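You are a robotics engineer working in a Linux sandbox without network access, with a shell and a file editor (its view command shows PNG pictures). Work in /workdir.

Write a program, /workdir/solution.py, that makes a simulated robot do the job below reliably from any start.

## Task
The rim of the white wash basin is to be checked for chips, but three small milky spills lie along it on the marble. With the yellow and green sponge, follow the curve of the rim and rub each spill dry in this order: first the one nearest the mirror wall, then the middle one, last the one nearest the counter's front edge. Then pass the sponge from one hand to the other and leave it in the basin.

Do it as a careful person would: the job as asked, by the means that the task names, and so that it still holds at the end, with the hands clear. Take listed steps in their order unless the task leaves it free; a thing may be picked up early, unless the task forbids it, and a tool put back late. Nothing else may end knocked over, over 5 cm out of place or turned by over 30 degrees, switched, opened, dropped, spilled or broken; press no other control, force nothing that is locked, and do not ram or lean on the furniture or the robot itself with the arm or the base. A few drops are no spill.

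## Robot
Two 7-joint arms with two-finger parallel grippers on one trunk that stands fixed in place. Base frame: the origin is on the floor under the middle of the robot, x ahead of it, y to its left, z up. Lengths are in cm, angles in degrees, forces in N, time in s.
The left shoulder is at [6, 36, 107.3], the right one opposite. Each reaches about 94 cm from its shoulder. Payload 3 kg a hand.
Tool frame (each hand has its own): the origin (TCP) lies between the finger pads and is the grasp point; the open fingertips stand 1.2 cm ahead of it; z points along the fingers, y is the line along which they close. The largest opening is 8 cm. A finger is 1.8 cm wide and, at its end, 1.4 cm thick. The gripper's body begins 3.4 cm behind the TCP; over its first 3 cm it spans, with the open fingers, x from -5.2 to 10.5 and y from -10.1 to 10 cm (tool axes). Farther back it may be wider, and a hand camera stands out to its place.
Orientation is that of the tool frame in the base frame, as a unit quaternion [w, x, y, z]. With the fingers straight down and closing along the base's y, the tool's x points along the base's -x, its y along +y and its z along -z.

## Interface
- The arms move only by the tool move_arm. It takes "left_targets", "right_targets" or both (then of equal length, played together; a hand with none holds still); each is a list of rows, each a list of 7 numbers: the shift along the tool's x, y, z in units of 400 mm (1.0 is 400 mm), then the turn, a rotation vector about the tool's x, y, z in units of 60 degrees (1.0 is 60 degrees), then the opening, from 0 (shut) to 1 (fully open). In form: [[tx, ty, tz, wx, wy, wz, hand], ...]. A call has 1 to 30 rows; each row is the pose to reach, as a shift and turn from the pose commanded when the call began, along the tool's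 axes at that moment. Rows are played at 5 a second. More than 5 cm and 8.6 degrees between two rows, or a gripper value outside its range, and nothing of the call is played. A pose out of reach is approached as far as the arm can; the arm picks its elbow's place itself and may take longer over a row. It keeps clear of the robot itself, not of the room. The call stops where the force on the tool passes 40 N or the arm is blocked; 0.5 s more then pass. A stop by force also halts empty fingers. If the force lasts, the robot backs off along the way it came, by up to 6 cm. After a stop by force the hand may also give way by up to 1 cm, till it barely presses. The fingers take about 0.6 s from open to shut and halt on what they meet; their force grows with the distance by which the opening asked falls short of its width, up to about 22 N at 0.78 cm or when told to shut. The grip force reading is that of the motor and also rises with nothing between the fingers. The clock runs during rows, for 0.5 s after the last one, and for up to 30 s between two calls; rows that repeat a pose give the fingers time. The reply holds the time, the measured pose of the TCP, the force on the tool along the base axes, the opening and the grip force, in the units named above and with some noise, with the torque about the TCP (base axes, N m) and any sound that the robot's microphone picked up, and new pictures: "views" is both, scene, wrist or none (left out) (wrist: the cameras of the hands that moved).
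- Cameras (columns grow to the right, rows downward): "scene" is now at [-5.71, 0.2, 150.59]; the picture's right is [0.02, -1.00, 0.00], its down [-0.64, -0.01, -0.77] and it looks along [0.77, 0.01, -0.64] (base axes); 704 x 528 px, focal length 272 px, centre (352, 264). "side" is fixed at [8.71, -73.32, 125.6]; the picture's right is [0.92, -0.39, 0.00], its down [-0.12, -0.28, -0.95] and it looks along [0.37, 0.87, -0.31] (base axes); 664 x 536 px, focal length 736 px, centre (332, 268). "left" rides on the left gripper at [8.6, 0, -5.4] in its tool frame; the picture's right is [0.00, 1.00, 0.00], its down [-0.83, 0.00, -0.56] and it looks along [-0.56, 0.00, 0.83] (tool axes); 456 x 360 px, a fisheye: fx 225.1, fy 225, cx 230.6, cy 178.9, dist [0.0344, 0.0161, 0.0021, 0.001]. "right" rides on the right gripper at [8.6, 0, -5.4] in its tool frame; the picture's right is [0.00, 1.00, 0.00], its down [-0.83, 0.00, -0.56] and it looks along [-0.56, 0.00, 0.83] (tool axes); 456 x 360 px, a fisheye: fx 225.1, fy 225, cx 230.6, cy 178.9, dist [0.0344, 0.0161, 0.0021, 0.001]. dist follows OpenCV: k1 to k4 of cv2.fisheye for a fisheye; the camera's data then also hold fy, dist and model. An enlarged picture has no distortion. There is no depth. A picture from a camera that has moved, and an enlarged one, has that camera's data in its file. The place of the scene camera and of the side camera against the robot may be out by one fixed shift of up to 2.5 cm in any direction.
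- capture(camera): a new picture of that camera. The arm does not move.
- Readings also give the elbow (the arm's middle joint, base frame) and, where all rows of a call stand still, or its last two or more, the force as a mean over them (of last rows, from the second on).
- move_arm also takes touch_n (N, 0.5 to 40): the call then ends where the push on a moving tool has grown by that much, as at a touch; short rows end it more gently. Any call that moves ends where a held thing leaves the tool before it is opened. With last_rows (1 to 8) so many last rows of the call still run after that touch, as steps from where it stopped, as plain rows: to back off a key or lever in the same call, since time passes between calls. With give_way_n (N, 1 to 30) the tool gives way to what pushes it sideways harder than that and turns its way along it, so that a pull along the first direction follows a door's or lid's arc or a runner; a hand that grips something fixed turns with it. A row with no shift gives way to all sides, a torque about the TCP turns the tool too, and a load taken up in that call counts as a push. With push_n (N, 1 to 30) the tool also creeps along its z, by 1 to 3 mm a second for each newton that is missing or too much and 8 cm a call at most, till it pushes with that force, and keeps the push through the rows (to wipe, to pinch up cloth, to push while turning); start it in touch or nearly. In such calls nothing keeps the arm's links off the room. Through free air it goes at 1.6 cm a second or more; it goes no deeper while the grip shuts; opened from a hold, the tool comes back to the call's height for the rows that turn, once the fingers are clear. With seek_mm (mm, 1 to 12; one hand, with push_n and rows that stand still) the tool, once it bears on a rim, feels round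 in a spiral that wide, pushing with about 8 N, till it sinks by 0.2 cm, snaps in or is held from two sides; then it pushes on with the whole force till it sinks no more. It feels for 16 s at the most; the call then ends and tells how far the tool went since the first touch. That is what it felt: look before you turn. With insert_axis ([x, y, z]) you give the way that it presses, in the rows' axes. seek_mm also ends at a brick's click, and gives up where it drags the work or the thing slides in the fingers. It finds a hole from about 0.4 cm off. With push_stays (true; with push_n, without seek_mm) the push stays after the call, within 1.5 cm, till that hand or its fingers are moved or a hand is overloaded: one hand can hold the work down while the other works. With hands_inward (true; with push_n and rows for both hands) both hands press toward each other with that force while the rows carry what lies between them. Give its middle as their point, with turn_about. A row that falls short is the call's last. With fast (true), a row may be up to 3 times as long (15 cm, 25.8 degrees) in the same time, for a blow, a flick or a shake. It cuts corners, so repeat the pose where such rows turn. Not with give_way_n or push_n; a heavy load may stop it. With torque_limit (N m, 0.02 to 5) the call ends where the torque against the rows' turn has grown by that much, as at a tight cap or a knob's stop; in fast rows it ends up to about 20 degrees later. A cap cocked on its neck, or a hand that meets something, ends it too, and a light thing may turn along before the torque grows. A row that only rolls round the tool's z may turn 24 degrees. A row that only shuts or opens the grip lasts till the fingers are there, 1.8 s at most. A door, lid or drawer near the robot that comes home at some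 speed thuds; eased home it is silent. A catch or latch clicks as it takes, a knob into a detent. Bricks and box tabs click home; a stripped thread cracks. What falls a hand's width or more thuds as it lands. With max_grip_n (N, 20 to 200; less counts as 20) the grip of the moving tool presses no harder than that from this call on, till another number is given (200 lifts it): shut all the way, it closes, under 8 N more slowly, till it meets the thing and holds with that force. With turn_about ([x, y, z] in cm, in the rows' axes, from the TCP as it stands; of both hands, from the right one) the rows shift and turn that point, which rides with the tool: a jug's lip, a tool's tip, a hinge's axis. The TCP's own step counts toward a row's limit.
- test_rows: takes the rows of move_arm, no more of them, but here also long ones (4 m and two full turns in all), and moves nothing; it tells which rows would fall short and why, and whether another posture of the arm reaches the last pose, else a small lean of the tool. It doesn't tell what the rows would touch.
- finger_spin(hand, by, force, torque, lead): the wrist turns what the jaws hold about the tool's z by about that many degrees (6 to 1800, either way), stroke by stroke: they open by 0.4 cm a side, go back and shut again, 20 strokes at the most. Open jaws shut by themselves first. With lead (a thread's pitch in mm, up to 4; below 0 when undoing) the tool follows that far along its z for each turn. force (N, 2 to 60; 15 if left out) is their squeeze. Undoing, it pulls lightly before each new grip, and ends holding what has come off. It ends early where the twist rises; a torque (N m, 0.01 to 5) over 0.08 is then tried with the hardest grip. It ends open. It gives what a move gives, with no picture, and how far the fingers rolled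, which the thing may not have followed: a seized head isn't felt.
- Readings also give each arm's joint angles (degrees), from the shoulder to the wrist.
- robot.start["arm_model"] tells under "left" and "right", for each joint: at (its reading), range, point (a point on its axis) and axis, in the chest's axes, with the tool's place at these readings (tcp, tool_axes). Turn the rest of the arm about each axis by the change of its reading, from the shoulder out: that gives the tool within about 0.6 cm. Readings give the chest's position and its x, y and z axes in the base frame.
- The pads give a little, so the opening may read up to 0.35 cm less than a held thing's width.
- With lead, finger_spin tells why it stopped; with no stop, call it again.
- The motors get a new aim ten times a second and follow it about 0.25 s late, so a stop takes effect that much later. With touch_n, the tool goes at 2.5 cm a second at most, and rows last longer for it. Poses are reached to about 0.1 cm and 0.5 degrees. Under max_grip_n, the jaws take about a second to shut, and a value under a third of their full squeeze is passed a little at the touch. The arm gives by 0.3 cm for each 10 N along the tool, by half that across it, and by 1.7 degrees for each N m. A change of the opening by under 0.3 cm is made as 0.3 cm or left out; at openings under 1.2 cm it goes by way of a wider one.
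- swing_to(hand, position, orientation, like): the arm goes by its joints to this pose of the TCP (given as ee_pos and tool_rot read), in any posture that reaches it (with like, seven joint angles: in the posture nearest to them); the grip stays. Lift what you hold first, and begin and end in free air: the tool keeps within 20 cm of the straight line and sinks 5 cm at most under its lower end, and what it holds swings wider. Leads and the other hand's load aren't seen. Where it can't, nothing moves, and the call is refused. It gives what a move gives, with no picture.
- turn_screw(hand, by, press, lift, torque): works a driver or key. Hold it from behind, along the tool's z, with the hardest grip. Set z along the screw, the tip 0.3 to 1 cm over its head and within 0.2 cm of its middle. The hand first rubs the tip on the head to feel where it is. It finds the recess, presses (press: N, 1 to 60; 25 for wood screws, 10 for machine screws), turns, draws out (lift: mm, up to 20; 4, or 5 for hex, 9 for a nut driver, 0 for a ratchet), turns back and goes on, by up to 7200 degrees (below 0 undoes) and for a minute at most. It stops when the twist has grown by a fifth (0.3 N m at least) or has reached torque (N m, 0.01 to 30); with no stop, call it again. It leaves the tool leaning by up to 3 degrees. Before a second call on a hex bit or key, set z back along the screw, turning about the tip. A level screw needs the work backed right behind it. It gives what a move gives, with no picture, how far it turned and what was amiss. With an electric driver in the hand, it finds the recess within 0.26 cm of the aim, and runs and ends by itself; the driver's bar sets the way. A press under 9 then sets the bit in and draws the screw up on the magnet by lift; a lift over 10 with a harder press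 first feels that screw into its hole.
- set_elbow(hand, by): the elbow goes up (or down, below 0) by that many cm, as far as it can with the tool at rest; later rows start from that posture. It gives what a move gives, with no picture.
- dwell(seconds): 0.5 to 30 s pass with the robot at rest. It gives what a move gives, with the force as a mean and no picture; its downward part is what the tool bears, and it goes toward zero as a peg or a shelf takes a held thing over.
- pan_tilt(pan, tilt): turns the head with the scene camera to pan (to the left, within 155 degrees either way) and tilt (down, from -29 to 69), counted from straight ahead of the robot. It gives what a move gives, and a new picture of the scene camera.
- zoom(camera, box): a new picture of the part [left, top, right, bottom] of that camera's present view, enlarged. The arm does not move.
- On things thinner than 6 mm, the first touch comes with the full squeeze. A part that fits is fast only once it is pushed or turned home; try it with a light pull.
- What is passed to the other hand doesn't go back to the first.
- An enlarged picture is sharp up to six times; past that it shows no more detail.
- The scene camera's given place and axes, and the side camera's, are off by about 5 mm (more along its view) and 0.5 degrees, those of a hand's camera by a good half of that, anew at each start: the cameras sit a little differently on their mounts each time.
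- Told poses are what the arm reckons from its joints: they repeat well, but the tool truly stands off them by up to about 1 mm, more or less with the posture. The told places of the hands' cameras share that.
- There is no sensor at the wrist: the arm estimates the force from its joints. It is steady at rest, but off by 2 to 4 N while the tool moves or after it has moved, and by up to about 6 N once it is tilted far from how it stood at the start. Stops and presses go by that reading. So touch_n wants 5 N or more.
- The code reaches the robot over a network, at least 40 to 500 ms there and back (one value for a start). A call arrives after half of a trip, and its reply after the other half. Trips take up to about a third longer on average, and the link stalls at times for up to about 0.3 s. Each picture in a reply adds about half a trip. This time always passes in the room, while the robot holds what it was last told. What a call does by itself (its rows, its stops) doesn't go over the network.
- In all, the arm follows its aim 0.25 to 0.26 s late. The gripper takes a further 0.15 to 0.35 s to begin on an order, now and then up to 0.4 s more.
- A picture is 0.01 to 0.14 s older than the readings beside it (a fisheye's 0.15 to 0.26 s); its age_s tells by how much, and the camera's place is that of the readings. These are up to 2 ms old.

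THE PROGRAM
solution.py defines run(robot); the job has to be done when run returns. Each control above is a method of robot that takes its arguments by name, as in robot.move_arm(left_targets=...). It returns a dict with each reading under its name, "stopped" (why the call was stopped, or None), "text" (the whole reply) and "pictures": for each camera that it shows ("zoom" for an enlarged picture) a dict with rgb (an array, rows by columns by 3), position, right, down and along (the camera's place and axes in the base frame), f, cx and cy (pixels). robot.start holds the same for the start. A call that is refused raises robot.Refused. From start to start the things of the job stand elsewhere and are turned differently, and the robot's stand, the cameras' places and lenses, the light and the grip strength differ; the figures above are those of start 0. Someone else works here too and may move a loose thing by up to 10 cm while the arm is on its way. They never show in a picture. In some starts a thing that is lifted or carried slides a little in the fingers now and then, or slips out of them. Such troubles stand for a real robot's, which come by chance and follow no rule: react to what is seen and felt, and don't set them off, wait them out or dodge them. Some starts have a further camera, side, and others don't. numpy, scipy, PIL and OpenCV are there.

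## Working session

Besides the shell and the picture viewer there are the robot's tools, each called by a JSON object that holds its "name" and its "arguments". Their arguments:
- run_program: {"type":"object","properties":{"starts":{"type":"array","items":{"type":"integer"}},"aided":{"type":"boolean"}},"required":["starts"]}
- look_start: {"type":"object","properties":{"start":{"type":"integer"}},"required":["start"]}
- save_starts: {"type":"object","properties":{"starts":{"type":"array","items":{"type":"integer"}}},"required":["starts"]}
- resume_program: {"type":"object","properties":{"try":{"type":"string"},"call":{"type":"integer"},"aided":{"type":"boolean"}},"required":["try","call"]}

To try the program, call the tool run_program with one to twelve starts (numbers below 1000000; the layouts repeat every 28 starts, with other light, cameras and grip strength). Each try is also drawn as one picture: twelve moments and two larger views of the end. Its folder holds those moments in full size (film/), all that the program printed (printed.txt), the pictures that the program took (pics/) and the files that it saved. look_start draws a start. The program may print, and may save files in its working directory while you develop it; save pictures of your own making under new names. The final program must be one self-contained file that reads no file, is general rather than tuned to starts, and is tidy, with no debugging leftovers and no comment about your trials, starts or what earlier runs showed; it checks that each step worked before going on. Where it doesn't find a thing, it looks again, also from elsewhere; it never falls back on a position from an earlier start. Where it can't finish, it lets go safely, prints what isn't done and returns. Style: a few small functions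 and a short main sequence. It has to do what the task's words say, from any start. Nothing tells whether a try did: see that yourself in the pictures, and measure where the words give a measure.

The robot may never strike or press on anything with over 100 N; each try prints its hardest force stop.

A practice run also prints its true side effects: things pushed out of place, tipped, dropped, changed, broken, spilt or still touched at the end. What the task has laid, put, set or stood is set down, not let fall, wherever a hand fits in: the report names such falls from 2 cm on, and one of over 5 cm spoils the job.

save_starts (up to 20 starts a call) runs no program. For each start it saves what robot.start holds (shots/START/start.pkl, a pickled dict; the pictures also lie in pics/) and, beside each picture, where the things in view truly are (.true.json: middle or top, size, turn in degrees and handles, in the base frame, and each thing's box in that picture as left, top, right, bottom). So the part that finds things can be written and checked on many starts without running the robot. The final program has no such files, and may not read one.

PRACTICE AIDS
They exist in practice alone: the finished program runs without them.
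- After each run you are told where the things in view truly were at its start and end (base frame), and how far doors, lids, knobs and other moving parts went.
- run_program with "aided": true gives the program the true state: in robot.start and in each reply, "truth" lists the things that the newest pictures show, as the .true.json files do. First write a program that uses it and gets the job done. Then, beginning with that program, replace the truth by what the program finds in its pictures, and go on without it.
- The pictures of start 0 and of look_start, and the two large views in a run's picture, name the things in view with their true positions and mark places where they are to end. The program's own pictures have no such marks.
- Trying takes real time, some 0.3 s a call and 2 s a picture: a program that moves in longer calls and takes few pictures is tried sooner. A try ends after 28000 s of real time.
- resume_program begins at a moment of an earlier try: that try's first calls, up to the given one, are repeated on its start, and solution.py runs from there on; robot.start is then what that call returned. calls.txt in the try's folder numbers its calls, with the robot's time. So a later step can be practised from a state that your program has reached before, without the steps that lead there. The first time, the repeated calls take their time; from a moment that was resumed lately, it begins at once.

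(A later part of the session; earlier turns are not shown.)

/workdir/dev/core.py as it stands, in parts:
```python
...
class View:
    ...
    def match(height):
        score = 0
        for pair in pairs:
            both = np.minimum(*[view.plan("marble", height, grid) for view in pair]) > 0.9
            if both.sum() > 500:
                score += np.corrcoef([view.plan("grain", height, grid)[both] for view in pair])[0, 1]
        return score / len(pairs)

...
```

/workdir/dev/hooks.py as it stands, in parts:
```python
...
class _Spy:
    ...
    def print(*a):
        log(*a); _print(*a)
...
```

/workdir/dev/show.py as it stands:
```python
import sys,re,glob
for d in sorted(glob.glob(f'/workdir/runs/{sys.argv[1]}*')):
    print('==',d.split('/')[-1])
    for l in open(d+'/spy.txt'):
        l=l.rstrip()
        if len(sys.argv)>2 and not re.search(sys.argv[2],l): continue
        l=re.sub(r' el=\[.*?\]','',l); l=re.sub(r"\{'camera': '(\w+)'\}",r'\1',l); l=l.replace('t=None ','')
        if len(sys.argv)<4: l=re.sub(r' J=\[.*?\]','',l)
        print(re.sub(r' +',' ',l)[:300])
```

{"name": "run_program", "arguments": {"starts": [0,1,2,3,7,9,5,11], "aided": true}}

```text
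start 0: the program ran to its end; ended at 330 s after 224 calls; force stops 0; side effects: none; picture: runs/016_start0/film.png
truly, at the start (base frame, cm): sponge middle [45.7, 25.6, 91.1]; wash basin top [51.5, -21.5, 73.8], turned -180.0 degrees; hair gel tube middle [71.2, 31.4, 101.5], turned -135.0 degrees; basin hot tap middle [75.5, -13.8, 95.9], turned to 0.0 degrees (shut 0.0, open 180.0); herb tonic bottle middle [75.7, 28.5, 97.9], turned -110.0 degrees; deodorant stick middle [71.4, 39.3, 98.5], turned -110.0 degrees; body foam can middle [76.3, 35.0, 100.3], turned -110.0 degrees; basin plug rod middle [75.4, -24.3, 95.8], slid to -0.0 (shut 0.0, open 2.0); mouthwash bottle middle [76.6, 42.5, 100.1], turned -100.0 degrees; lamp lead middle [79.2, 40.0, 138.1]; lace pattern basket middle [75.0, 39.2, 95.9], turned 173.0 degrees; basin cold tap middle [74.7, -34.2, 95.9], turned to 0.0 degrees (shut 0.0, open 180.0); dental floss card middle [71.9, 45.8, 96.8], turned -95.0 degrees; green basin cloth middle [80.8, -21.7, 90.5], its own corners [[81.1, -14.8, 89.6], [80.9, -28.1, 89.6], [78.0, -28.9, 91.2], [77.4, -15.5, 91.0]], 34% lying open; hair wax tin middle [80.4, 14.5, 92.3], turned -120.0 degrees; ribbed rinse cup middle [79.4, 6.2, 95.8], turned -180.0 degrees
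truly, at the end (base frame, cm): sponge middle [40.2, 2.8, 94.2]; wash basin top [51.5, -21.5, 73.8], turned -180.0 degrees; hair gel tube middle [71.2, 31.4, 101.5], turned -135.0 degrees; deodorant stick middle [71.4, 39.3, 98.5], turned -110.0 degrees; body foam can middle [76.3, 35.0, 100.3], turned -110.0 degrees; herb tonic bottle middle [75.7, 28.5, 97.9], turned -110.0 degrees; mouthwash bottle middle [76.6, 42.5, 100.1], turned -100.0 degrees; lace pattern basket middle [75.0, 39.2, 95.9], turned 173.0 degrees; dental floss card middle [71.9, 45.8, 96.8], turned -95.0 degrees; basin plug middle [51.5, -21.5, 74.8], slid to 0.8 (shut 0.0, open 0.8); ribbed rinse cup middle [79.4, 6.2, 95.8], turned -180.0 degrees; basin hot tap middle [75.5, -13.8, 95.9], turned to 0.0 degrees (shut 0.0, open 180.0); door lever middle [22.6, 59.5, 110.0], turned to -0.0 degrees (shut 0.0, open 35.0); hair wax tin middle [80.4, 14.5, 92.3], turned -120.0 degrees; deodorant can middle [78.2, 49.2, 97.1], turned -100.0 degrees; lamp lead middle [76.8, 38.9, 154.2]
truly, parts that move: basin hot tap turns from 0 (shut) to 180 (open) degrees: 0 at the start, 0 to 0 on the way, 0 at the end; basin plug rod slides from 0 (shut) to 20 (open) mm: -0 at the start, -0 to -0 on the way, -0 at the end; basin cold tap turns from 0 (shut) to 180 (open) degrees: 0 at the start, 0 to 0 on the way, 0 at the end; door lever turns from 0 (shut) to 35 (open) degrees: -0 at the start, -0 to -0 on the way, -0 at the end; soap pump slides from 0 (shut) to 13 (open) mm: -0 at the start, -0 to -0 on the way, -0 at the end; basin plug slides from 0 (shut) to 8 (open) mm: 8 at the start, 8 to 8 on the way, 8 at the end
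Not done: the sponge in the basin (the sponge could not be picked up)

start 1: the program ran to its end; ended at 247 s after 128 calls; force stops 0; side effects: none; picture: runs/016_start1/film.png
truly, at the start (base frame, cm): sponge middle [48.4, 24.6, 91.1]; wash basin top [56.5, -21.5, 73.8], turned 180.0 degrees; hair gel tube middle [76.2, 31.4, 101.5], turned -135.0 degrees; deodorant stick middle [76.4, 39.3, 98.5], turned -110.0 degrees; body foam can middle [81.3, 35.0, 100.3], turned -110.0 degrees; herb tonic bottle middle [80.7, 28.5, 97.9], turned -110.0 degrees; mouthwash bottle middle [81.6, 42.5, 100.1], turned -100.0 degrees; dental floss card middle [77.0, 45.8, 96.8], turned -95.0 degrees; lace pattern basket middle [80.0, 39.2, 95.9], turned 173.0 degrees; deodorant can middle [83.3, 49.1, 97.1], turned -100.0 degrees; lamp lead middle [84.2, 40.0, 138.1]; basin hot tap middle [80.5, -13.8, 95.9], turned to 0.0 degrees (shut 0.0, open 180.0); basin plug rod middle [80.4, -24.3, 95.8], slid to -0.0 (shut 0.0, open 2.0); hair wax tin middle [85.4, 14.5, 92.3], turned -120.0 degrees; door lever middle [27.6, 59.5, 110.0], turned to -0.0 degrees (shut 0.0, open 35.0); ribbed rinse cup middle [84.4, 6.2, 95.8], turned 180.0 degrees
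truly, at the end (base frame, cm): sponge middle [53.6, -15.0, 75.6]; wash basin top [56.5, -21.5, 73.8], turned 180.0 degrees; hair gel tube middle [76.2, 31.4, 101.5], turned -135.0 degrees; deodorant stick middle [76.4, 39.3, 98.5], turned -110.0 degrees; body foam can middle [81.3, 35.0, 100.3], turned -110.0 degrees; herb tonic bottle middle [80.7, 28.5, 97.9], turned -110.0 degrees; mouthwash bottle middle [81.6, 42.5, 100.1], turned -100.0 degrees; dental floss card middle [77.0, 45.8, 96.8], turned -95.0 degrees; lace pattern basket middle [80.0, 39.2, 95.9], turned 173.0 degrees; door lever middle [27.6, 59.5, 110.0], turned to -0.0 degrees (shut 0.0, open 35.0); deodorant can middle [83.3, 49.1, 97.1], turned -100.0 degrees
truly, parts that move: basin hot tap turns from 0 (shut) to 180 (open) degrees: 0 at the start, 0 to 0 on the way, 0 at the end; basin plug rod slides from 0 (shut) to 20 (open) mm: -0 at the start, -0 to -0 on the way, -0 at the end; door lever turns from 0 (shut) to 35 (open) degrees: -0 at the start, -0 to -0 on the way, -0 at the end; basin plug slides from 0 (shut) to 8 (open) mm: 8 at the start, 8 to 8 on the way, 8 at the end; basin cold tap turns from 0 (shut) to 180 (open) degrees: 0 at the start, 0 to 0 on the way, 0 at the end

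start 2: the program ran to its end; ended at 185 s after 134 calls; force stops 0; side effects: none; picture: runs/016_start2/film.png
truly, at the start (base frame, cm): sponge middle [50.1, 18.1, 91.1]; wash basin top [61.5, -21.5, 73.8], turned -180.0 degrees; hair gel tube middle [81.2, 31.4, 101.5], turned -135.0 degrees; basin cold tap middle [84.7, -34.2, 95.9], turned to 0.0 degrees (shut 0.0, open 180.0); basin plug rod middle [85.4, -24.3, 95.8], slid to -0.0 (shut 0.0, open 2.0); deodorant stick middle [81.4, 39.3, 98.5], turned -110.0 degrees; body foam can middle [86.3, 35.0, 100.3], turned -110.0 degrees; basin hot tap middle [85.5, -13.8, 95.9], turned to 0.0 degrees (shut 0.0, open 180.0); herb tonic bottle middle [85.7, 28.5, 97.9], turned -110.0 degrees; dental floss card middle [81.9, 45.8, 96.8], turned -95.0 degrees; basin plug middle [61.5, -21.5, 74.8], slid to 0.8 (shut 0.0, open 0.8); mouthwash bottle middle [86.6, 42.5, 100.1], turned -100.0 degrees; door lever middle [32.6, 59.5, 110.0], turned to -0.0 degrees (shut 0.0, open 35.0); liquid soap bottle middle [87.9, -45.6, 98.7], turned -125.0 degrees; lace pattern basket middle [85.0, 39.2, 95.9], turned 173.0 degrees; lamp lead middle [89.2, 40.0, 138.1]
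truly, at the end (base frame, cm): sponge middle [49.8, 3.4, 94.2]; wash basin top [61.5, -21.5, 73.8], turned -180.0 degrees; basin plug middle [61.5, -21.5, 74.8], slid to 0.8 (shut 0.0, open 0.8); ribbed rinse cup middle [89.4, 6.2, 95.8], turned -180.0 degrees; basin hot tap middle [85.5, -13.8, 95.9], turned to 0.0 degrees (shut 0.0, open 180.0); hair gel tube middle [81.2, 31.4, 101.5], turned -135.0 degrees; hair wax tin middle [90.4, 14.5, 92.3], turned -120.0 degrees; herb tonic bottle middle [85.7, 28.5, 97.9], turned -110.0 degrees; washing machine power key middle [32.2, -52.9, 76.8], slid to -0.0 (shut 0.0, open 0.4); washing machine half load key middle [28.2, -52.9, 76.8], slid to -0.0 (shut 0.0, open 0.4); washing machine soap drawer middle [47.7, -60.0, 77.7], slid to 0.0 (shut 0.0, open 15.0)
truly, parts that move: basin cold tap turns from 0 (shut) to 180 (open) degrees: 0 at the start, 0 to 0 on the way, 0 at the end; basin plug rod slides from 0 (shut) to 20 (open) mm: -0 at the start, -0 to -0 on the way, -0 at the end; basin hot tap turns from 0 (shut) to 180 (open) degrees: 0 at the start, 0 to 0 on the way, 0 at the end; basin plug slides from 0 (shut) to 8 (open) mm: 8 at the start, 8 to 8 on the way, 8 at the end; door lever turns from 0 (shut) to 35 (open) degrees: -0 at the start, -0 to -0 on the way, -0 at the end; soap pump slides from 0 (shut) to 13 (open) mm: -0 at the start, -0 to -0 on the way, -0 at the end; washing machine power key slides from 0 (shut) to 4 (open) mm: -0 at the start, -0 to -0 on the way, -0 at the end; washing machine half load key slides from 0 (shut) to 4 (open) mm: -0 at the start, -0 to -0 on the way, -0 at the end
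Not done: the pass, the sponge in the basin (the sponge could not be picked up)

start 3: the program ran to its end; ended at 273 s after 142 calls; force stops 0; side effects: none; picture: runs/016_start3/film.png
truly, at the start (base frame, cm): sponge middle [52.8, 24.4, 91.1]; wash basin top [56.5, -21.5, 73.8], turned 180.0 degrees; hair gel tube middle [76.2, 31.4, 101.5], turned -135.0 degrees; basin hot tap middle [80.5, -13.8, 95.9], turned to 0.0 degrees (shut 0.0, open 180.0); basin plug rod middle [80.4, -24.3, 95.8], slid to -0.0 (shut 0.0, open 2.0); deodorant stick middle [76.4, 39.3, 98.5], turned -110.0 degrees; door lever middle [27.6, 59.5, 110.0], turned to -0.0 degrees (shut 0.0, open 35.0); basin cold tap middle [79.7, -34.2, 95.9], turned to 0.0 degrees (shut 0.0, open 180.0); herb tonic bottle middle [80.7, 28.5, 97.9], turned -110.0 degrees; body foam can middle [81.3, 35.0, 100.3], turned -110.0 degrees; basin plug middle [56.5, -21.5, 74.8], slid to 0.8 (shut 0.0, open 0.8); dental floss card middle [77.0, 45.8, 96.8], turned -95.0 degrees; lace pattern basket middle [80.0, 39.2, 95.9], turned 173.0 degrees; mouthwash bottle middle [81.6, 42.5, 100.1], turned -100.0 degrees; green basin cloth middle [85.8, -21.7, 90.5], its own corners [[86.1, -14.8, 89.6], [85.9, -28.1, 89.6], [83.0, -28.9, 91.2], [82.3, -15.6, 91.0]], 34% lying open; soap pump middle [82.5, -45.3, 110.3], slid to -0.0 (shut 0.0, open 1.3)
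truly, at the end (base frame, cm): sponge middle [44.8, 3.3, 94.2]; wash basin top [56.5, -21.5, 73.8], turned 180.0 degrees; basin plug middle [56.5, -21.5, 74.8], slid to 0.8 (shut 0.0, open 0.8); ribbed rinse cup middle [84.4, 6.2, 95.8], turned 180.0 degrees; basin hot tap middle [80.5, -13.8, 95.9], turned to 0.0 degrees (shut 0.0, open 180.0); hair gel tube middle [76.2, 31.4, 101.5], turned -135.0 degrees; hair wax tin middle [85.4, 14.5, 92.3], turned -120.0 degrees; herb tonic bottle middle [80.7, 28.5, 97.9], turned -110.0 degrees; soap pump middle [82.5, -45.3, 110.3], slid to -0.0 (shut 0.0, open 1.3)
truly, parts that move: basin hot tap turns from 0 (shut) to 180 (open) degrees: 0 at the start, 0 to 0 on the way, 0 at the end; basin plug rod slides from 0 (shut) to 20 (open) mm: -0 at the start, -0 to -0 on the way, -0 at the end; door lever turns from 0 (shut) to 35 (open) degrees: -0 at the start, -0 to -0 on the way, -0 at the end; basin cold tap turns from 0 (shut) to 180 (open) degrees: 0 at the start, 0 to 0 on the way, 0 at the end; basin plug slides from 0 (shut) to 8 (open) mm: 8 at the start, 8 to 8 on the way, 8 at the end; soap pump slides from 0 (shut) to 13 (open) mm: -0 at the start, -0 to -0 on the way, -0 at the end
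Not done: the pass, the sponge in the basin (the sponge could not be picked up)

start 7: the program ran to its end; ended at 189 s after 109 calls; force stops 0; side effects: none; picture: runs/016_start7/film.png
truly, at the start (base frame, cm): sponge middle [69.7, 26.0, 91.1]; wash basin top [61.5, -21.5, 73.8], turned -180.0 degrees; hair gel tube middle [81.2, 31.4, 101.5], turned -135.0 degrees; deodorant stick middle [81.4, 39.3, 98.5], turned -110.0 degrees; body foam can middle [86.3, 35.0, 100.3], turned -110.0 degrees; herb tonic bottle middle [85.7, 28.5, 97.9], turned -110.0 degrees; lace pattern basket middle [85.0, 39.2, 95.9], turned 173.0 degrees; dental floss card middle [81.9, 45.8, 96.8], turned -95.0 degrees; mouthwash bottle middle [86.6, 42.5, 100.1], turned -100.0 degrees; door lever middle [32.6, 59.5, 110.0], turned to -0.0 degrees (shut 0.0, open 35.0); basin plug middle [61.5, -21.5, 74.8], slid to 0.8 (shut 0.0, open 0.8); deodorant can middle [88.2, 49.2, 97.1], turned -100.0 degrees; basin plug rod middle [85.4, -24.3, 95.8], slid to -0.0 (shut 0.0, open 2.0); basin hot tap middle [85.5, -13.8, 95.9], turned to 0.0 degrees (shut 0.0, open 180.0); basin cold tap middle [84.7, -34.2, 95.9], turned to 0.0 degrees (shut 0.0, open 180.0); hair wax tin middle [90.4, 14.5, 92.3], turned -120.0 degrees
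truly, at the end (base frame, cm): sponge middle [50.1, 3.1, 94.2]; wash basin top [61.5, -21.5, 73.8], turned -180.0 degrees; ribbed rinse cup middle [89.4, 6.2, 95.8], turned -180.0 degrees; hair gel tube middle [81.2, 31.4, 101.5], turned -135.0 degrees; herb tonic bottle middle [85.7, 28.5, 97.9], turned -110.0 degrees; basin hot tap middle [85.5, -13.8, 95.9], turned to 0.0 degrees (shut 0.0, open 180.0); hair wax tin middle [90.4, 14.5, 92.3], turned -120.0 degrees; body foam can middle [86.3, 35.0, 100.3], turned -110.0 degrees; washing machine power key middle [32.2, -52.9, 76.8], slid to -0.0 (shut 0.0, open 0.4); deodorant stick middle [81.4, 39.3, 98.5], turned -110.0 degrees; washing machine half load key middle [28.2, -52.9, 76.8], slid to -0.0 (shut 0.0, open 0.4)
truly, parts that move: door lever turns from 0 (shut) to 35 (open) degrees: -0 at the start, -0 to -0 on the way, -0 at the end; basin plug slides from 0 (shut) to 8 (open) mm: 8 at the start, 8 to 8 on the way, 8 at the end; basin plug rod slides from 0 (shut) to 20 (open) mm: -0 at the start, -0 to -0 on the way, -0 at the end; basin hot tap turns from 0 (shut) to 180 (open) degrees: 0 at the start, 0 to 0 on the way, 0 at the end; basin cold tap turns from 0 (shut) to 180 (open) degrees: 0 at the start, 0 to 0 on the way, 0 at the end; washing machine power key slides from 0 (shut) to 4 (open) mm: -0 at the start, -0 to -0 on the way, -0 at the end; washing machine half load key slides from 0 (shut) to 4 (open) mm: -0 at the start, -0 to -0 on the way, -0 at the end
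Not done: the pass, the sponge in the basin (the sponge could not be found)

start 9: the program ran to its end; ended at 263 s after 132 calls; force stops 0; side effects: none; picture: runs/016_start9/film.png
truly, at the start (base frame, cm): sponge middle [53.2, 24.0, 91.1]; wash basin top [56.5, -21.5, 73.8], turned 180.0 degrees; hair gel tube middle [76.2, 31.4, 101.5], turned -135.0 degrees; deodorant stick middle [76.4, 39.3, 98.5], turned -110.0 degrees; herb tonic bottle middle [80.7, 28.5, 97.9], turned -110.0 degrees; body foam can middle [81.3, 35.0, 100.3], turned -110.0 degrees; lace pattern basket middle [80.0, 39.2, 95.9], turned 173.0 degrees; mouthwash bottle middle [81.6, 42.5, 100.1], turned -100.0 degrees; dental floss card middle [77.0, 45.8, 96.8], turned -95.0 degrees; basin hot tap middle [80.5, -13.8, 95.9], turned to 0.0 degrees (shut 0.0, open 180.0); basin plug rod middle [80.4, -24.3, 95.8], slid to -0.0 (shut 0.0, open 2.0); deodorant can middle [83.3, 49.1, 97.1], turned -100.0 degrees; hair wax tin middle [85.4, 14.5, 92.3], turned -120.0 degrees; basin cold tap middle [79.7, -34.2, 95.9], turned to 0.0 degrees (shut 0.0, open 180.0); basin plug middle [56.5, -21.5, 74.8], slid to 0.8 (shut 0.0, open 0.8); ribbed rinse cup middle [84.4, 6.2, 95.8], turned 180.0 degrees
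truly, at the end (base frame, cm): sponge middle [56.5, -15.2, 75.4]; wash basin top [56.5, -21.5, 73.8], turned 180.0 degrees; hair gel tube middle [76.2, 31.4, 101.5], turned -135.0 degrees; deodorant stick middle [76.4, 39.3, 98.5], turned -110.0 degrees; body foam can middle [81.3, 35.0, 100.3], turned -110.0 degrees; herb tonic bottle middle [80.7, 28.5, 97.9], turned -110.0 degrees; mouthwash bottle middle [81.6, 42.5, 100.1], turned -100.0 degrees; dental floss card middle [77.0, 45.8, 96.8], turned -95.0 degrees; lace pattern basket middle [80.0, 39.2, 95.9], turned 173.0 degrees; door lever middle [27.6, 59.5, 110.0], turned to -0.0 degrees (shut 0.0, open 35.0); deodorant can middle [83.3, 49.1, 97.1], turned -100.0 degrees; lamp lead middle [81.9, 38.9, 154.2]; lamp lead middle [83.8, 36.9, 154.4]
truly, parts that move: basin hot tap turns from 0 (shut) to 180 (open) degrees: 0 at the start, 0 to 0 on the way, 0 at the end; basin plug rod slides from 0 (shut) to 20 (open) mm: -0 at the start, -0 to -0 on the way, -0 at the end; basin cold tap turns from 0 (shut) to 180 (open) degrees: 0 at the start, 0 to 0 on the way, 0 at the end; basin plug slides from 0 (shut) to 8 (open) mm: 8 at the start, 8 to 8 on the way, 8 at the end; door lever turns from 0 (shut) to 35 (open) degrees: -0 at the start, -0 to -0 on the way, -0 at the end; washing machine power key slides from 0 (shut) to 4 (open) mm: -0 at the start, -0 to -0 on the way, -0 at the end; soap pump slides from 0 (shut) to 13 (open) mm: -0 at the start, -0 to -0 on the way, -0 at the end; washing machine soap drawer slides from 0 (shut) to 150 (open) mm: 0 at the start, 0 to 0 on the way, 0 at the end

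start 5: the program ran to its end; ended at 135 s after 71 calls; force stops 0; side effects: none; picture: runs/016_start5/film.png
truly, at the start (base frame, cm): sponge middle [27.5, 53.5, 91.1]; wash basin top [62.2, 24.8, 73.8], turned -135.0 degrees; hair gel tube middle [38.7, 76.1, 101.5], turned -90.0 degrees; ribbed rinse cup middle [62.4, 64.1, 95.8], turned -135.0 degrees; herb tonic bottle middle [43.9, 77.3, 97.9], turned -65.0 degrees; hair wax tin middle [57.2, 70.7, 92.3], turned -75.0 degrees; basin hot tap middle [73.7, 47.2, 95.9], turned to 0.0 degrees (shut 0.0, open 180.0); body foam can middle [39.8, 82.3, 100.3], turned -65.0 degrees; deodorant stick middle [33.3, 81.8, 98.5], turned -65.0 degrees
truly, at the end (base frame, cm): sponge middle [41.3, 28.1, 94.2]; wash basin top [62.2, 24.8, 73.8], turned -135.0 degrees; hair gel tube middle [38.7, 76.1, 101.5], turned -90.0 degrees; herb tonic bottle middle [43.9, 77.3, 97.9], turned -65.0 degrees; cotton wool ball middle [67.1, -42.5, 90.2]; ribbed rinse cup middle [62.4, 64.1, 95.8], turned -135.0 degrees; deodorant stick middle [33.3, 81.8, 98.5], turned -65.0 degrees; body foam can middle [39.8, 82.3, 100.3], turned -65.0 degrees; hair wax tin middle [57.2, 70.7, 92.3], turned -75.0 degrees
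truly, parts that move: basin hot tap turns from 0 (shut) to 180 (open) degrees: 0 at the start, 0 to 0 on the way, 0 at the end; basin plug rod slides from 0 (shut) to 20 (open) mm: -0 at the start, -0 to -0 on the way, -0 at the end; basin plug slides from 0 (shut) to 8 (open) mm: 8 at the start, 8 to 8 on the way, 8 at the end; basin cold tap turns from 0 (shut) to 180 (open) degrees: 0 at the start, 0 to 0 on the way, 0 at the end
Not done: the pass, the sponge in the basin (the left arm stopped in row 17 (left hand): the arm was blocked (forearm on something outside); the commanded pose is now the measured one)

start 11: the program ran to its end; ended at 155 s after 88 calls; force stops 0; side effects: none; picture: runs/016_start11/film.png
truly, at the start (base frame, cm): sponge middle [59.3, 24.6, 91.1]; wash basin top [56.5, -21.5, 73.8], turned 180.0 degrees; hair gel tube middle [76.2, 31.4, 101.5], turned -135.0 degrees; deodorant stick middle [76.4, 39.3, 98.5], turned -110.0 degrees; basin plug rod middle [80.4, -24.3, 95.8], slid to -0.0 (shut 0.0, open 2.0); basin cold tap middle [79.7, -34.2, 95.9], turned to 0.0 degrees (shut 0.0, open 180.0); herb tonic bottle middle [80.7, 28.5, 97.9], turned -110.0 degrees; body foam can middle [81.3, 35.0, 100.3], turned -110.0 degrees; basin hot tap middle [80.5, -13.8, 95.9], turned to 0.0 degrees (shut 0.0, open 180.0); lace pattern basket middle [80.0, 39.2, 95.9], turned 173.0 degrees; dental floss card middle [77.0, 45.8, 96.8], turned -95.0 degrees; mouthwash bottle middle [81.6, 42.5, 100.1], turned -100.0 degrees; green basin cloth middle [85.8, -21.7, 90.5], its own corners [[86.1, -14.8, 89.6], [85.9, -28.1, 89.6], [83.0, -28.9, 91.2], [82.3, -15.6, 91.0]], 34% lying open; liquid soap bottle middle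 [82.9, -45.6, 98.7], turned -125.0 degrees; deodorant can middle [83.3, 49.1, 97.1], turned -100.0 degrees; basin plug middle [56.5, -21.5, 74.8], slid to 0.8 (shut 0.0, open 0.8)
truly, at the end (base frame, cm): sponge middle [56.5, -15.6, 75.4]; wash basin top [56.5, -21.5, 73.8], turned 180.0 degrees; hair gel tube middle [76.2, 31.4, 101.5], turned -135.0 degrees; deodorant stick middle [76.4, 39.3, 98.5], turned -110.0 degrees; body foam can middle [81.3, 35.0, 100.3], turned -110.0 degrees; lamp lead middle [84.2, 40.0, 138.1]; herb tonic bottle middle [80.7, 28.5, 97.9], turned -110.0 degrees; mouthwash bottle middle [81.6, 42.5, 100.1], turned -100.0 degrees; dental floss card middle [77.0, 45.8, 96.8], turned -95.0 degrees; lace pattern basket middle [80.0, 39.2, 95.9], turned 173.0 degrees; door lever middle [27.6, 59.5, 110.0], turned to -0.0 degrees (shut 0.0, open 35.0); deodorant can middle [83.3, 49.1, 97.1], turned -100.0 degrees; lamp lead middle [81.9, 38.9, 154.2]
truly, parts that move: basin plug rod slides from 0 (shut) to 20 (open) mm: -0 at the start, -0 to -0 on the way, -0 at the end; basin cold tap turns from 0 (shut) to 180 (open) degrees: 0 at the start, 0 to 0 on the way, 0 at the end; basin hot tap turns from 0 (shut) to 180 (open) degrees: 0 at the start, 0 to 0 on the way, 0 at the end; basin plug slides from 0 (shut) to 8 (open) mm: 8 at the start, 8 to 8 on the way, 8 at the end; door lever turns from 0 (shut) to 35 (open) degrees: -0 at the start, -0 to -0 on the way, -0 at the end; soap pump slides from 0 (shut) to 13 (open) mm: -0 at the start, -0 to -0 on the way, -0 at the end
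```

```bash
cd /workdir && cat > dev/ev.py <<'E'
import sys,re,glob
for d in sorted(glob.glob(f'/workdir/runs/{sys.argv[1]}*')):
    out=[]; want=False
    for l in open(d+'/spy.txt'):
        l=l.rstrip()
        if l.startswith('INJECT'): out.append('\n  '+l[7:]); want=True
        elif l.startswith('# find_sponge'):
            m=re.search(r'\[(.*?)\].*yaw=(?:np.float\d+\()?([-\d.]+)',l); out.append('sp('+(re.sub(r'\s+','',m[1])+f' {float(m[2]):.0f}'+(' up' if 'True' in l else '') if m else '-')+')')
        elif re.match('# (held|lies|looks)',l): out.append(l[2:6]+('+' if 'True' in l else '-'))
        elif l.startswith('Not'): out.append('\n  '+l)
        elif re.search('STOP (?!.*(touch|left the tool))|REFUSED|out of reach',l) and 'raise_elbow' not in l: out.append('\n  !!'+re.sub(r' +',' ',l)[:260]+'\n')
        elif 'TRUE' in l and want and 'look' in l: out.append('@'+re.sub(r' +',' ',l[l.index('TRUE')+5:])); want=False
        elif re.search(r'(draw_forward|topple|set_aside|tip_over)/(grip|move)',l) and (not out or out[-1]!=l.split()[2].split('/')[-2]): out.append(l.split()[2].split('/')[-2])
    print(d.split('/')[-1],' '.join(out))
E
python3 dev/ev.py 016; python3 dev/show.py 016_start5 . j | tail -22 | cut -c1-220; python3 dev/show.py 016 'put_in_basin/(grip|feel)' | cut -c1-170
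```

```text
016_start0 sp(-7.14,47. 141) sp(-7.31,46.99 140) held+ 
  ['^fetch/move L', 0, 0.5] @[-7.18 41.38 1.6 ] yaw -39 top 3.2 sp(-7.11,40.92 139) sp(-7.22,40.95 141) held+ 
  ['looks_dry/move L', 0, 1.0] @[14.09 25.42 1.59] yaw -19 top 3.2 sp(14.18,24.84 162) draw_forward sp(9.92,24.86 162) sp(9.9,24.97 160) held+ look+ look+ look+ 
  ['^pass_over/move L', 0, 0.35] @[-13.28 23.96 1.62] yaw 38 top 3.2 sp(-13.32,23.35 38) sp(-12.9,23.68 37) held+ held+ 
  ['^put_in_basin/move R', 0, 0.1] @[-11.89 24.41 4.7 ] yaw 81 top 9.5 sp(-) sp(-11.76,27.12 82) sp(-) sp(-) sp(-11.8,27.18 83) sp(-) sp(-) sp(-11.83,27.22 82) sp(-) sp(-) sp(-11.83,27.14 83) sp(-) sp(-) sp(-11.75,27.17 83) sp(-) sp(-) sp(-11.79,27.15 83) sp(-) 
  Not done: the sponge in the basin (the sponge could not be picked up)
016_start1 sp(-9.06,45.56 128) sp(-9.26,45.39 128) held+ look+ look+ look+ 
  ['^pass_over/move L', 0, 0.6] @[-15.79 20.2 1.57] yaw 76 top 3.2 sp(-15.4,20.3 76) sp(-15.71,19.95 76) held+ held+ 
  ['^put_in_basin/move R', 0, 0.3] @[-12.05 25.91 1.56] yaw -86 top 3.2 sp(-12.21,25.75 94) sp(-12.26,26.05 94) held+ lies+
016_start11 sp(1.52,45.49 144) sp(1.49,46.23 145) held+ look+ look+ look+ held+ lies+
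016_start2 sp(-12.34,39.22 2) sp(-12.14,39.26 3) held+ look+ look+ look+ 
  ['^pass_over/move L', 0, 1.0] @[-12.02 24.59 4.65] yaw -88 top 9.5 sp(-) sp(-10.8,26.2 180) sp(-) sp(-) sp(-10.8,26.2 180) sp(-) sp(-) sp(-10.7,26.2 0) sp(-) sp(-) sp(-10.7,26.2 0) sp(-) sp(-) sp(-10.8,26.2 180) sp(-) sp(-) sp(-10.8,26.2 180) sp(-) 
  Not done: the pass, the sponge in the basin (the sponge could not be picked up)
016_start3 sp(-5.13,45.25 106) sp(-4.59,45.41 104) held+ look+ look+ look+ 
  ['^pass_over/move R', 0, 0.8, 'left'] set_aside @[-12.07 23.8 4.66] yaw -86 top 9.5 sp(-) sp(-10.97,25.73 5) sp(-) sp(-) sp(-10.97,25.74 5) sp(-) sp(-) sp(-10.93,25.69 6) sp(-) sp(-) sp(-10.94,25.7 4) sp(-) sp(-) sp(-10.93,25.67 5) sp(-) sp(-) sp(-10.94,25.7 5) sp(-) 
  Not done: the pass, the sponge in the basin (the sponge could not be picked up)
016_start5 sp(-4.54,44.79 11) sp(-4.5,44.92 11) held+ look+ look+ look+ 
  ['^pass_over/move L', 0, 1.0] 
  !!67 t=134.8 fetch/tour/move L n=17 p=[-7.63 33.94 29.37] yaw=3 F=[-0.5, -1.2, 0.0] o=7.97 g=0.1 J=[ 22 -54 -28 140 -13 94 53] el=[-37. 69. 42.] STOP row 17 (left hand): the arm was blocked (forearm on something outside) >> the left forearm leant on something, u
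 
  Not done: the pass, the sponge in the basin (the left arm stopped in row 17 (left hand): the arm was blocked (forearm on something outside); the commanded pose is now the measured one)
016_start7 sp(7.2,47.5 180) sp(7.28,47.55 178) held+ look+ look+ 
  ['looks_dry/move L', 0, 1.0] @[-13.11 23.36 1.56] yaw 39 top 3.2 sp(-12.99,23.41 39) sp(-13.05,23.2 40) held+ look+ 
  ['^pass_over/move L', 0, 0.8] @[-11.93 24.28 4.65] yaw 76 top 9.5 sp(-) sp(-) sp(-) sp(-) 
  Not done: the pass, the sponge in the basin (the sponge could not be found)
016_start9 sp(-4.51,45.01 47) sp(-4.49,45.1 47) 
  ['grasp/move L', 0, 1.0, [2.5, 0, 0]] @[-4.44 45.24 1.67] yaw 40 top 3.3 held- sp(-4.6,44.9 45) sp(-4.7,44.8 45) 
  ['close_on_sponge/move L', 0, 1.0, [0, 0, -1.0]] @[-4.34 45.15 1.66] yaw 47 top 3.4 held+ look+ look+ look+ held+ 
  ['^pass_over/move R', 0, 1.0, [-2.0, 0, 0]] set_aside @[-9.63 28.05 1.56] yaw 2 top 3.2 sp(-9.8,28.2 0) sp(-10.,28. 180) held+ held+ lies+
48 t=86.7 wipe/rub/move {'push_n': 6} L n=2 p=[-5.73 28.24 2.08] yaw=16 F=[-2.5, -3.4, 6.5] o=3.47 g=9.6 J=[ 24 -25 -38 167 -25 37 69] TRUE [-6.08 28.08 1.58] yaw 15 top 3.4
49 t=88.0 wipe/looks_dry/rise/move L n=2 p=[-5.67 28.32 5.82] yaw=16 F=[0.2, -1.8, -1.6] o=3.43 g=8.8 J=[ 22 -32 -34 165 -25 46 70] TRUE [-5.94 28.23 4.68] yaw 15 top 6.5
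50 t=89.5 wipe/looks_dry/move L n=3 p=[ 0.32 29.81 11.03] yaw=15 F=[1.2, -1.9, -1.3] o=3.43 g=8.8 J=[ 22 -32 -38 154 -24 54 63] TRUE [ 0.12 29.73 9.78] yaw 15 top 11.7
52 wipe/looks_dry/look left TRUE [ 0.05 29.66 9.78] yaw 15 top 11.7
# looks_dry True
53 t=93.2 wipe/rub/touch_down/move L n=4 p=[-5.56 28.33 4.49] yaw=16 F=[-0.7, -1.1, -0.4] o=3.43 g=8.5 J=[ 22 -30 -35 166 -25 42 69] TRUE [-5.8 28.23 3.28] yaw 15 top 5.2
54 t=95.5 wipe/rub/touch_down/feel_down/move {'touch_n': 6} L n=7 p=[-5.52 28.35 2.51] yaw=16 F=[0.8, -1.0, 1.4] o=3.47 g=9.1 J=[ 22 -26 -36 166 -25 38 69] STOP row 7 (left hand): touch TRUE [-5.8 28.23 1.68] yaw 15 top 
55 t=98.3 wipe/rub/move {'push_n': 4} L n=10 p=[-16.33 20.38 2.34] yaw=39 F=[-0.2, 0.9, 3.0] o=3.47 g=9.1 J=[ 28 -25 -16 170 -12 35 107] TRUE [-16.43 20.3 1.58] yaw 39 top 3.3
56 t=105.2 wipe/rub/move {'push_n': 6} L n=30 p=[-15.4 21.08 2.01] yaw=40 F=[1.5, 3.1, 7.0] o=3.49 g=9.3 J=[ 24 -25 -14 170 -10 34 105] TRUE [-15.52 20.95 1.58] yaw 40 top 3.3
57 t=107.1 wipe/rub/move {'push_n': 6} L n=5 p=[-16.44 20.12 2.13] yaw=40 F=[0.1, -3.7, 3.9] o=3.47 g=9.3 J=[ 26 -24 -12 170 -8 34 105] TRUE [-16.71 19.87 1.58] yaw 40 top 3.3
58 t=108.5 wipe/looks_dry/rise/move L n=2 p=[-16.47 20.28 5.84] yaw=40 F=[-0.5, -1.2, 0.2] o=3.43 g=8.8 J=[ 25 -31 -11 168 -8 44 105] TRUE [-16.71 20.15 4.68] yaw 40 top 6.5
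59 t=110.0 wipe/looks_dry/move L n=3 p=[-11.73 24.09 10.97] yaw=40 F=[-1.6, -2.0, 0.1] o=3.43 g=8.6 J=[ 19 -40 -15 164 -12 55 98] TRUE [-11.89 23.97 9.78] yaw 40 top 11.7
61 wipe/looks_dry/look left TRUE [-11.89 23.97 9.78] yaw 40 top 11.6
# looks_dry True
62 t=113.7 pass_over/move L n=4 p=[-12.01 17.95 13.01] yaw=20 F=[-0.9, -0.7, 0.5] o=3.43 g=8.4 J=[ 28 -31 -16 155 -10 55 84] TRUE [-12.23 17.88 11.78] yaw 20 top 13.7
63 t=114.8 pass_over/raise_elbow {'by': 20} L n=0 p=[-11.99 17.97 13.02] yaw=20 F=[-0.9, -0.9, 0.9] o=3.43 g=8.9 J=[ 28 -31 -16 155 -10 55 84] >> left hand out of reach, approached as far as the arm can: row 1 TRUE [-12.
INJECT ['^pass_over/move L', 0, 1.0]
64 t=125.5 pass_over/move L n=16 p=[-11.94 18. 15.03] yaw=46 F=[1.3, 0.8, 2.6] o=3.16 g=0.1 J=[ 59 -37 -82 154 52 74 45] STOP row 16: the held thing left the tool TRUE [-12.57 17.52 4.68] yaw 44 top 9.5
65 t=127.6 fetch/grip L n=3 p=[-11.94 18. 15.03] yaw=-180 F=[1.2, 0.8, 2.6] o=7.97 g=0.0 J=[ 59 -37 -82 154 52 74 45] TRUE [-12.57 17.52 4.68] yaw 44 top 9.5
66 t=129.2 fetch/rise/move L n=4 p=[-11.94 18.05 26.02] yaw=-180 F=[0.2, 2.5, 2.2] o=7.97 g=0.1 J=[ 44 -45 -61 153 53 75 62] TRUE [-12.57 17.52 4.68] yaw 44 top 9.5
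67 t=134.8 fetch/tour/move L n=17 p=[-7.63 33.94 29.37] yaw=3 F=[-0.5, -1.2, 0.0] o=7.97 g=0.1 J=[ 22 -54 -28 140 -13 94 53] STOP row 17 (left hand): the arm was blocked (forearm on something outside) >> the left forearm
Not done: the pass, the sponge in the basin (the left arm stopped in row 17 (left hand): the arm was blocked (forearm on something outside); the commanded pose is now the measured one)
== 016_start0
== 016_start1
113 t=235.2 put_in_basin/feel_down/move {'touch_n': 6} R n=20 p=[ -3.54 6.43 -13.26] yaw=177 F=[0.5, -0.5, 1.8] o=3.39 g=9.7 STOP row 13 (right hand): touch TRUE [ -3.4 6
114 t=236.7 put_in_basin/feel_down/move {'touch_n': 6} R n=9 p=[ -3.51 6.37 -13.44] yaw=177 F=[1.7, -0.3, 2.6] o=3.42 g=8.9 STOP row 3 (right hand): touch TRUE [ -3.39 6.
115 t=239.1 put_in_basin/grip R n=3 p=[ -3.48 6.36 -13.46] yaw=177 F=[0.8, 0.7, -0.5] o=7.39 g=0.0 TRUE [ -3.19 6.26 -13.94] yaw -4 top -12.0
== 016_start11
81 t=144.6 put_in_basin/feel_down/move {'touch_n': 6} R n=20 p=[ -3.47 6.34 -13.5 ] yaw=177 F=[-0.8, 0.2, 3.2] o=2.52 g=11.6 STOP row 14 (right hand): touch TRUE [ 0.45 6
82 t=145.9 put_in_basin/feel_down/move {'touch_n': 6} R n=9 p=[ -3.39 6.3 -13.75] yaw=177 F=[0.7, 0.1, 4.9] o=3.33 g=7.9 STOP row 3 (right hand): touch TRUE [ 0.45 6. -14
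83 t=147.6 put_in_basin/grip R n=3 p=[ -3.46 6.33 -13.86] yaw=177 F=[0.6, 0.1, 1.1] o=7.34 g=0.1 TRUE [ 0.45 6. -14.12] yaw -5 top -12.5
== 016_start2
== 016_start3
== 016_start5
== 016_start7
== 016_start9
125 t=252.2 put_in_basin/feel_down/move {'touch_n': 6} R n=20 p=[ -3.48 6.36 -13.62] yaw=177 F=[0.7, -0.2, 2.2] o=3.3 g=7.5 STOP row 14 (right hand): touch TRUE [ 0.15 6.
126 t=253.6 put_in_basin/feel_down/move {'touch_n': 6} R n=9 p=[ -3.44 6.39 -13.76] yaw=177 F=[0.3, -0.6, 2.6] o=3.3 g=7.9 STOP row 3 (right hand): touch TRUE [ 0.15 6.18
127 t=255.6 put_in_basin/grip R n=3 p=[ -3.49 6.24 -13.86] yaw=177 F=[1.7, -2.0, -1.3] o=7.44 g=0.0 TRUE [ 0.15 6.18 -14.15] yaw -6 top -12.5
```

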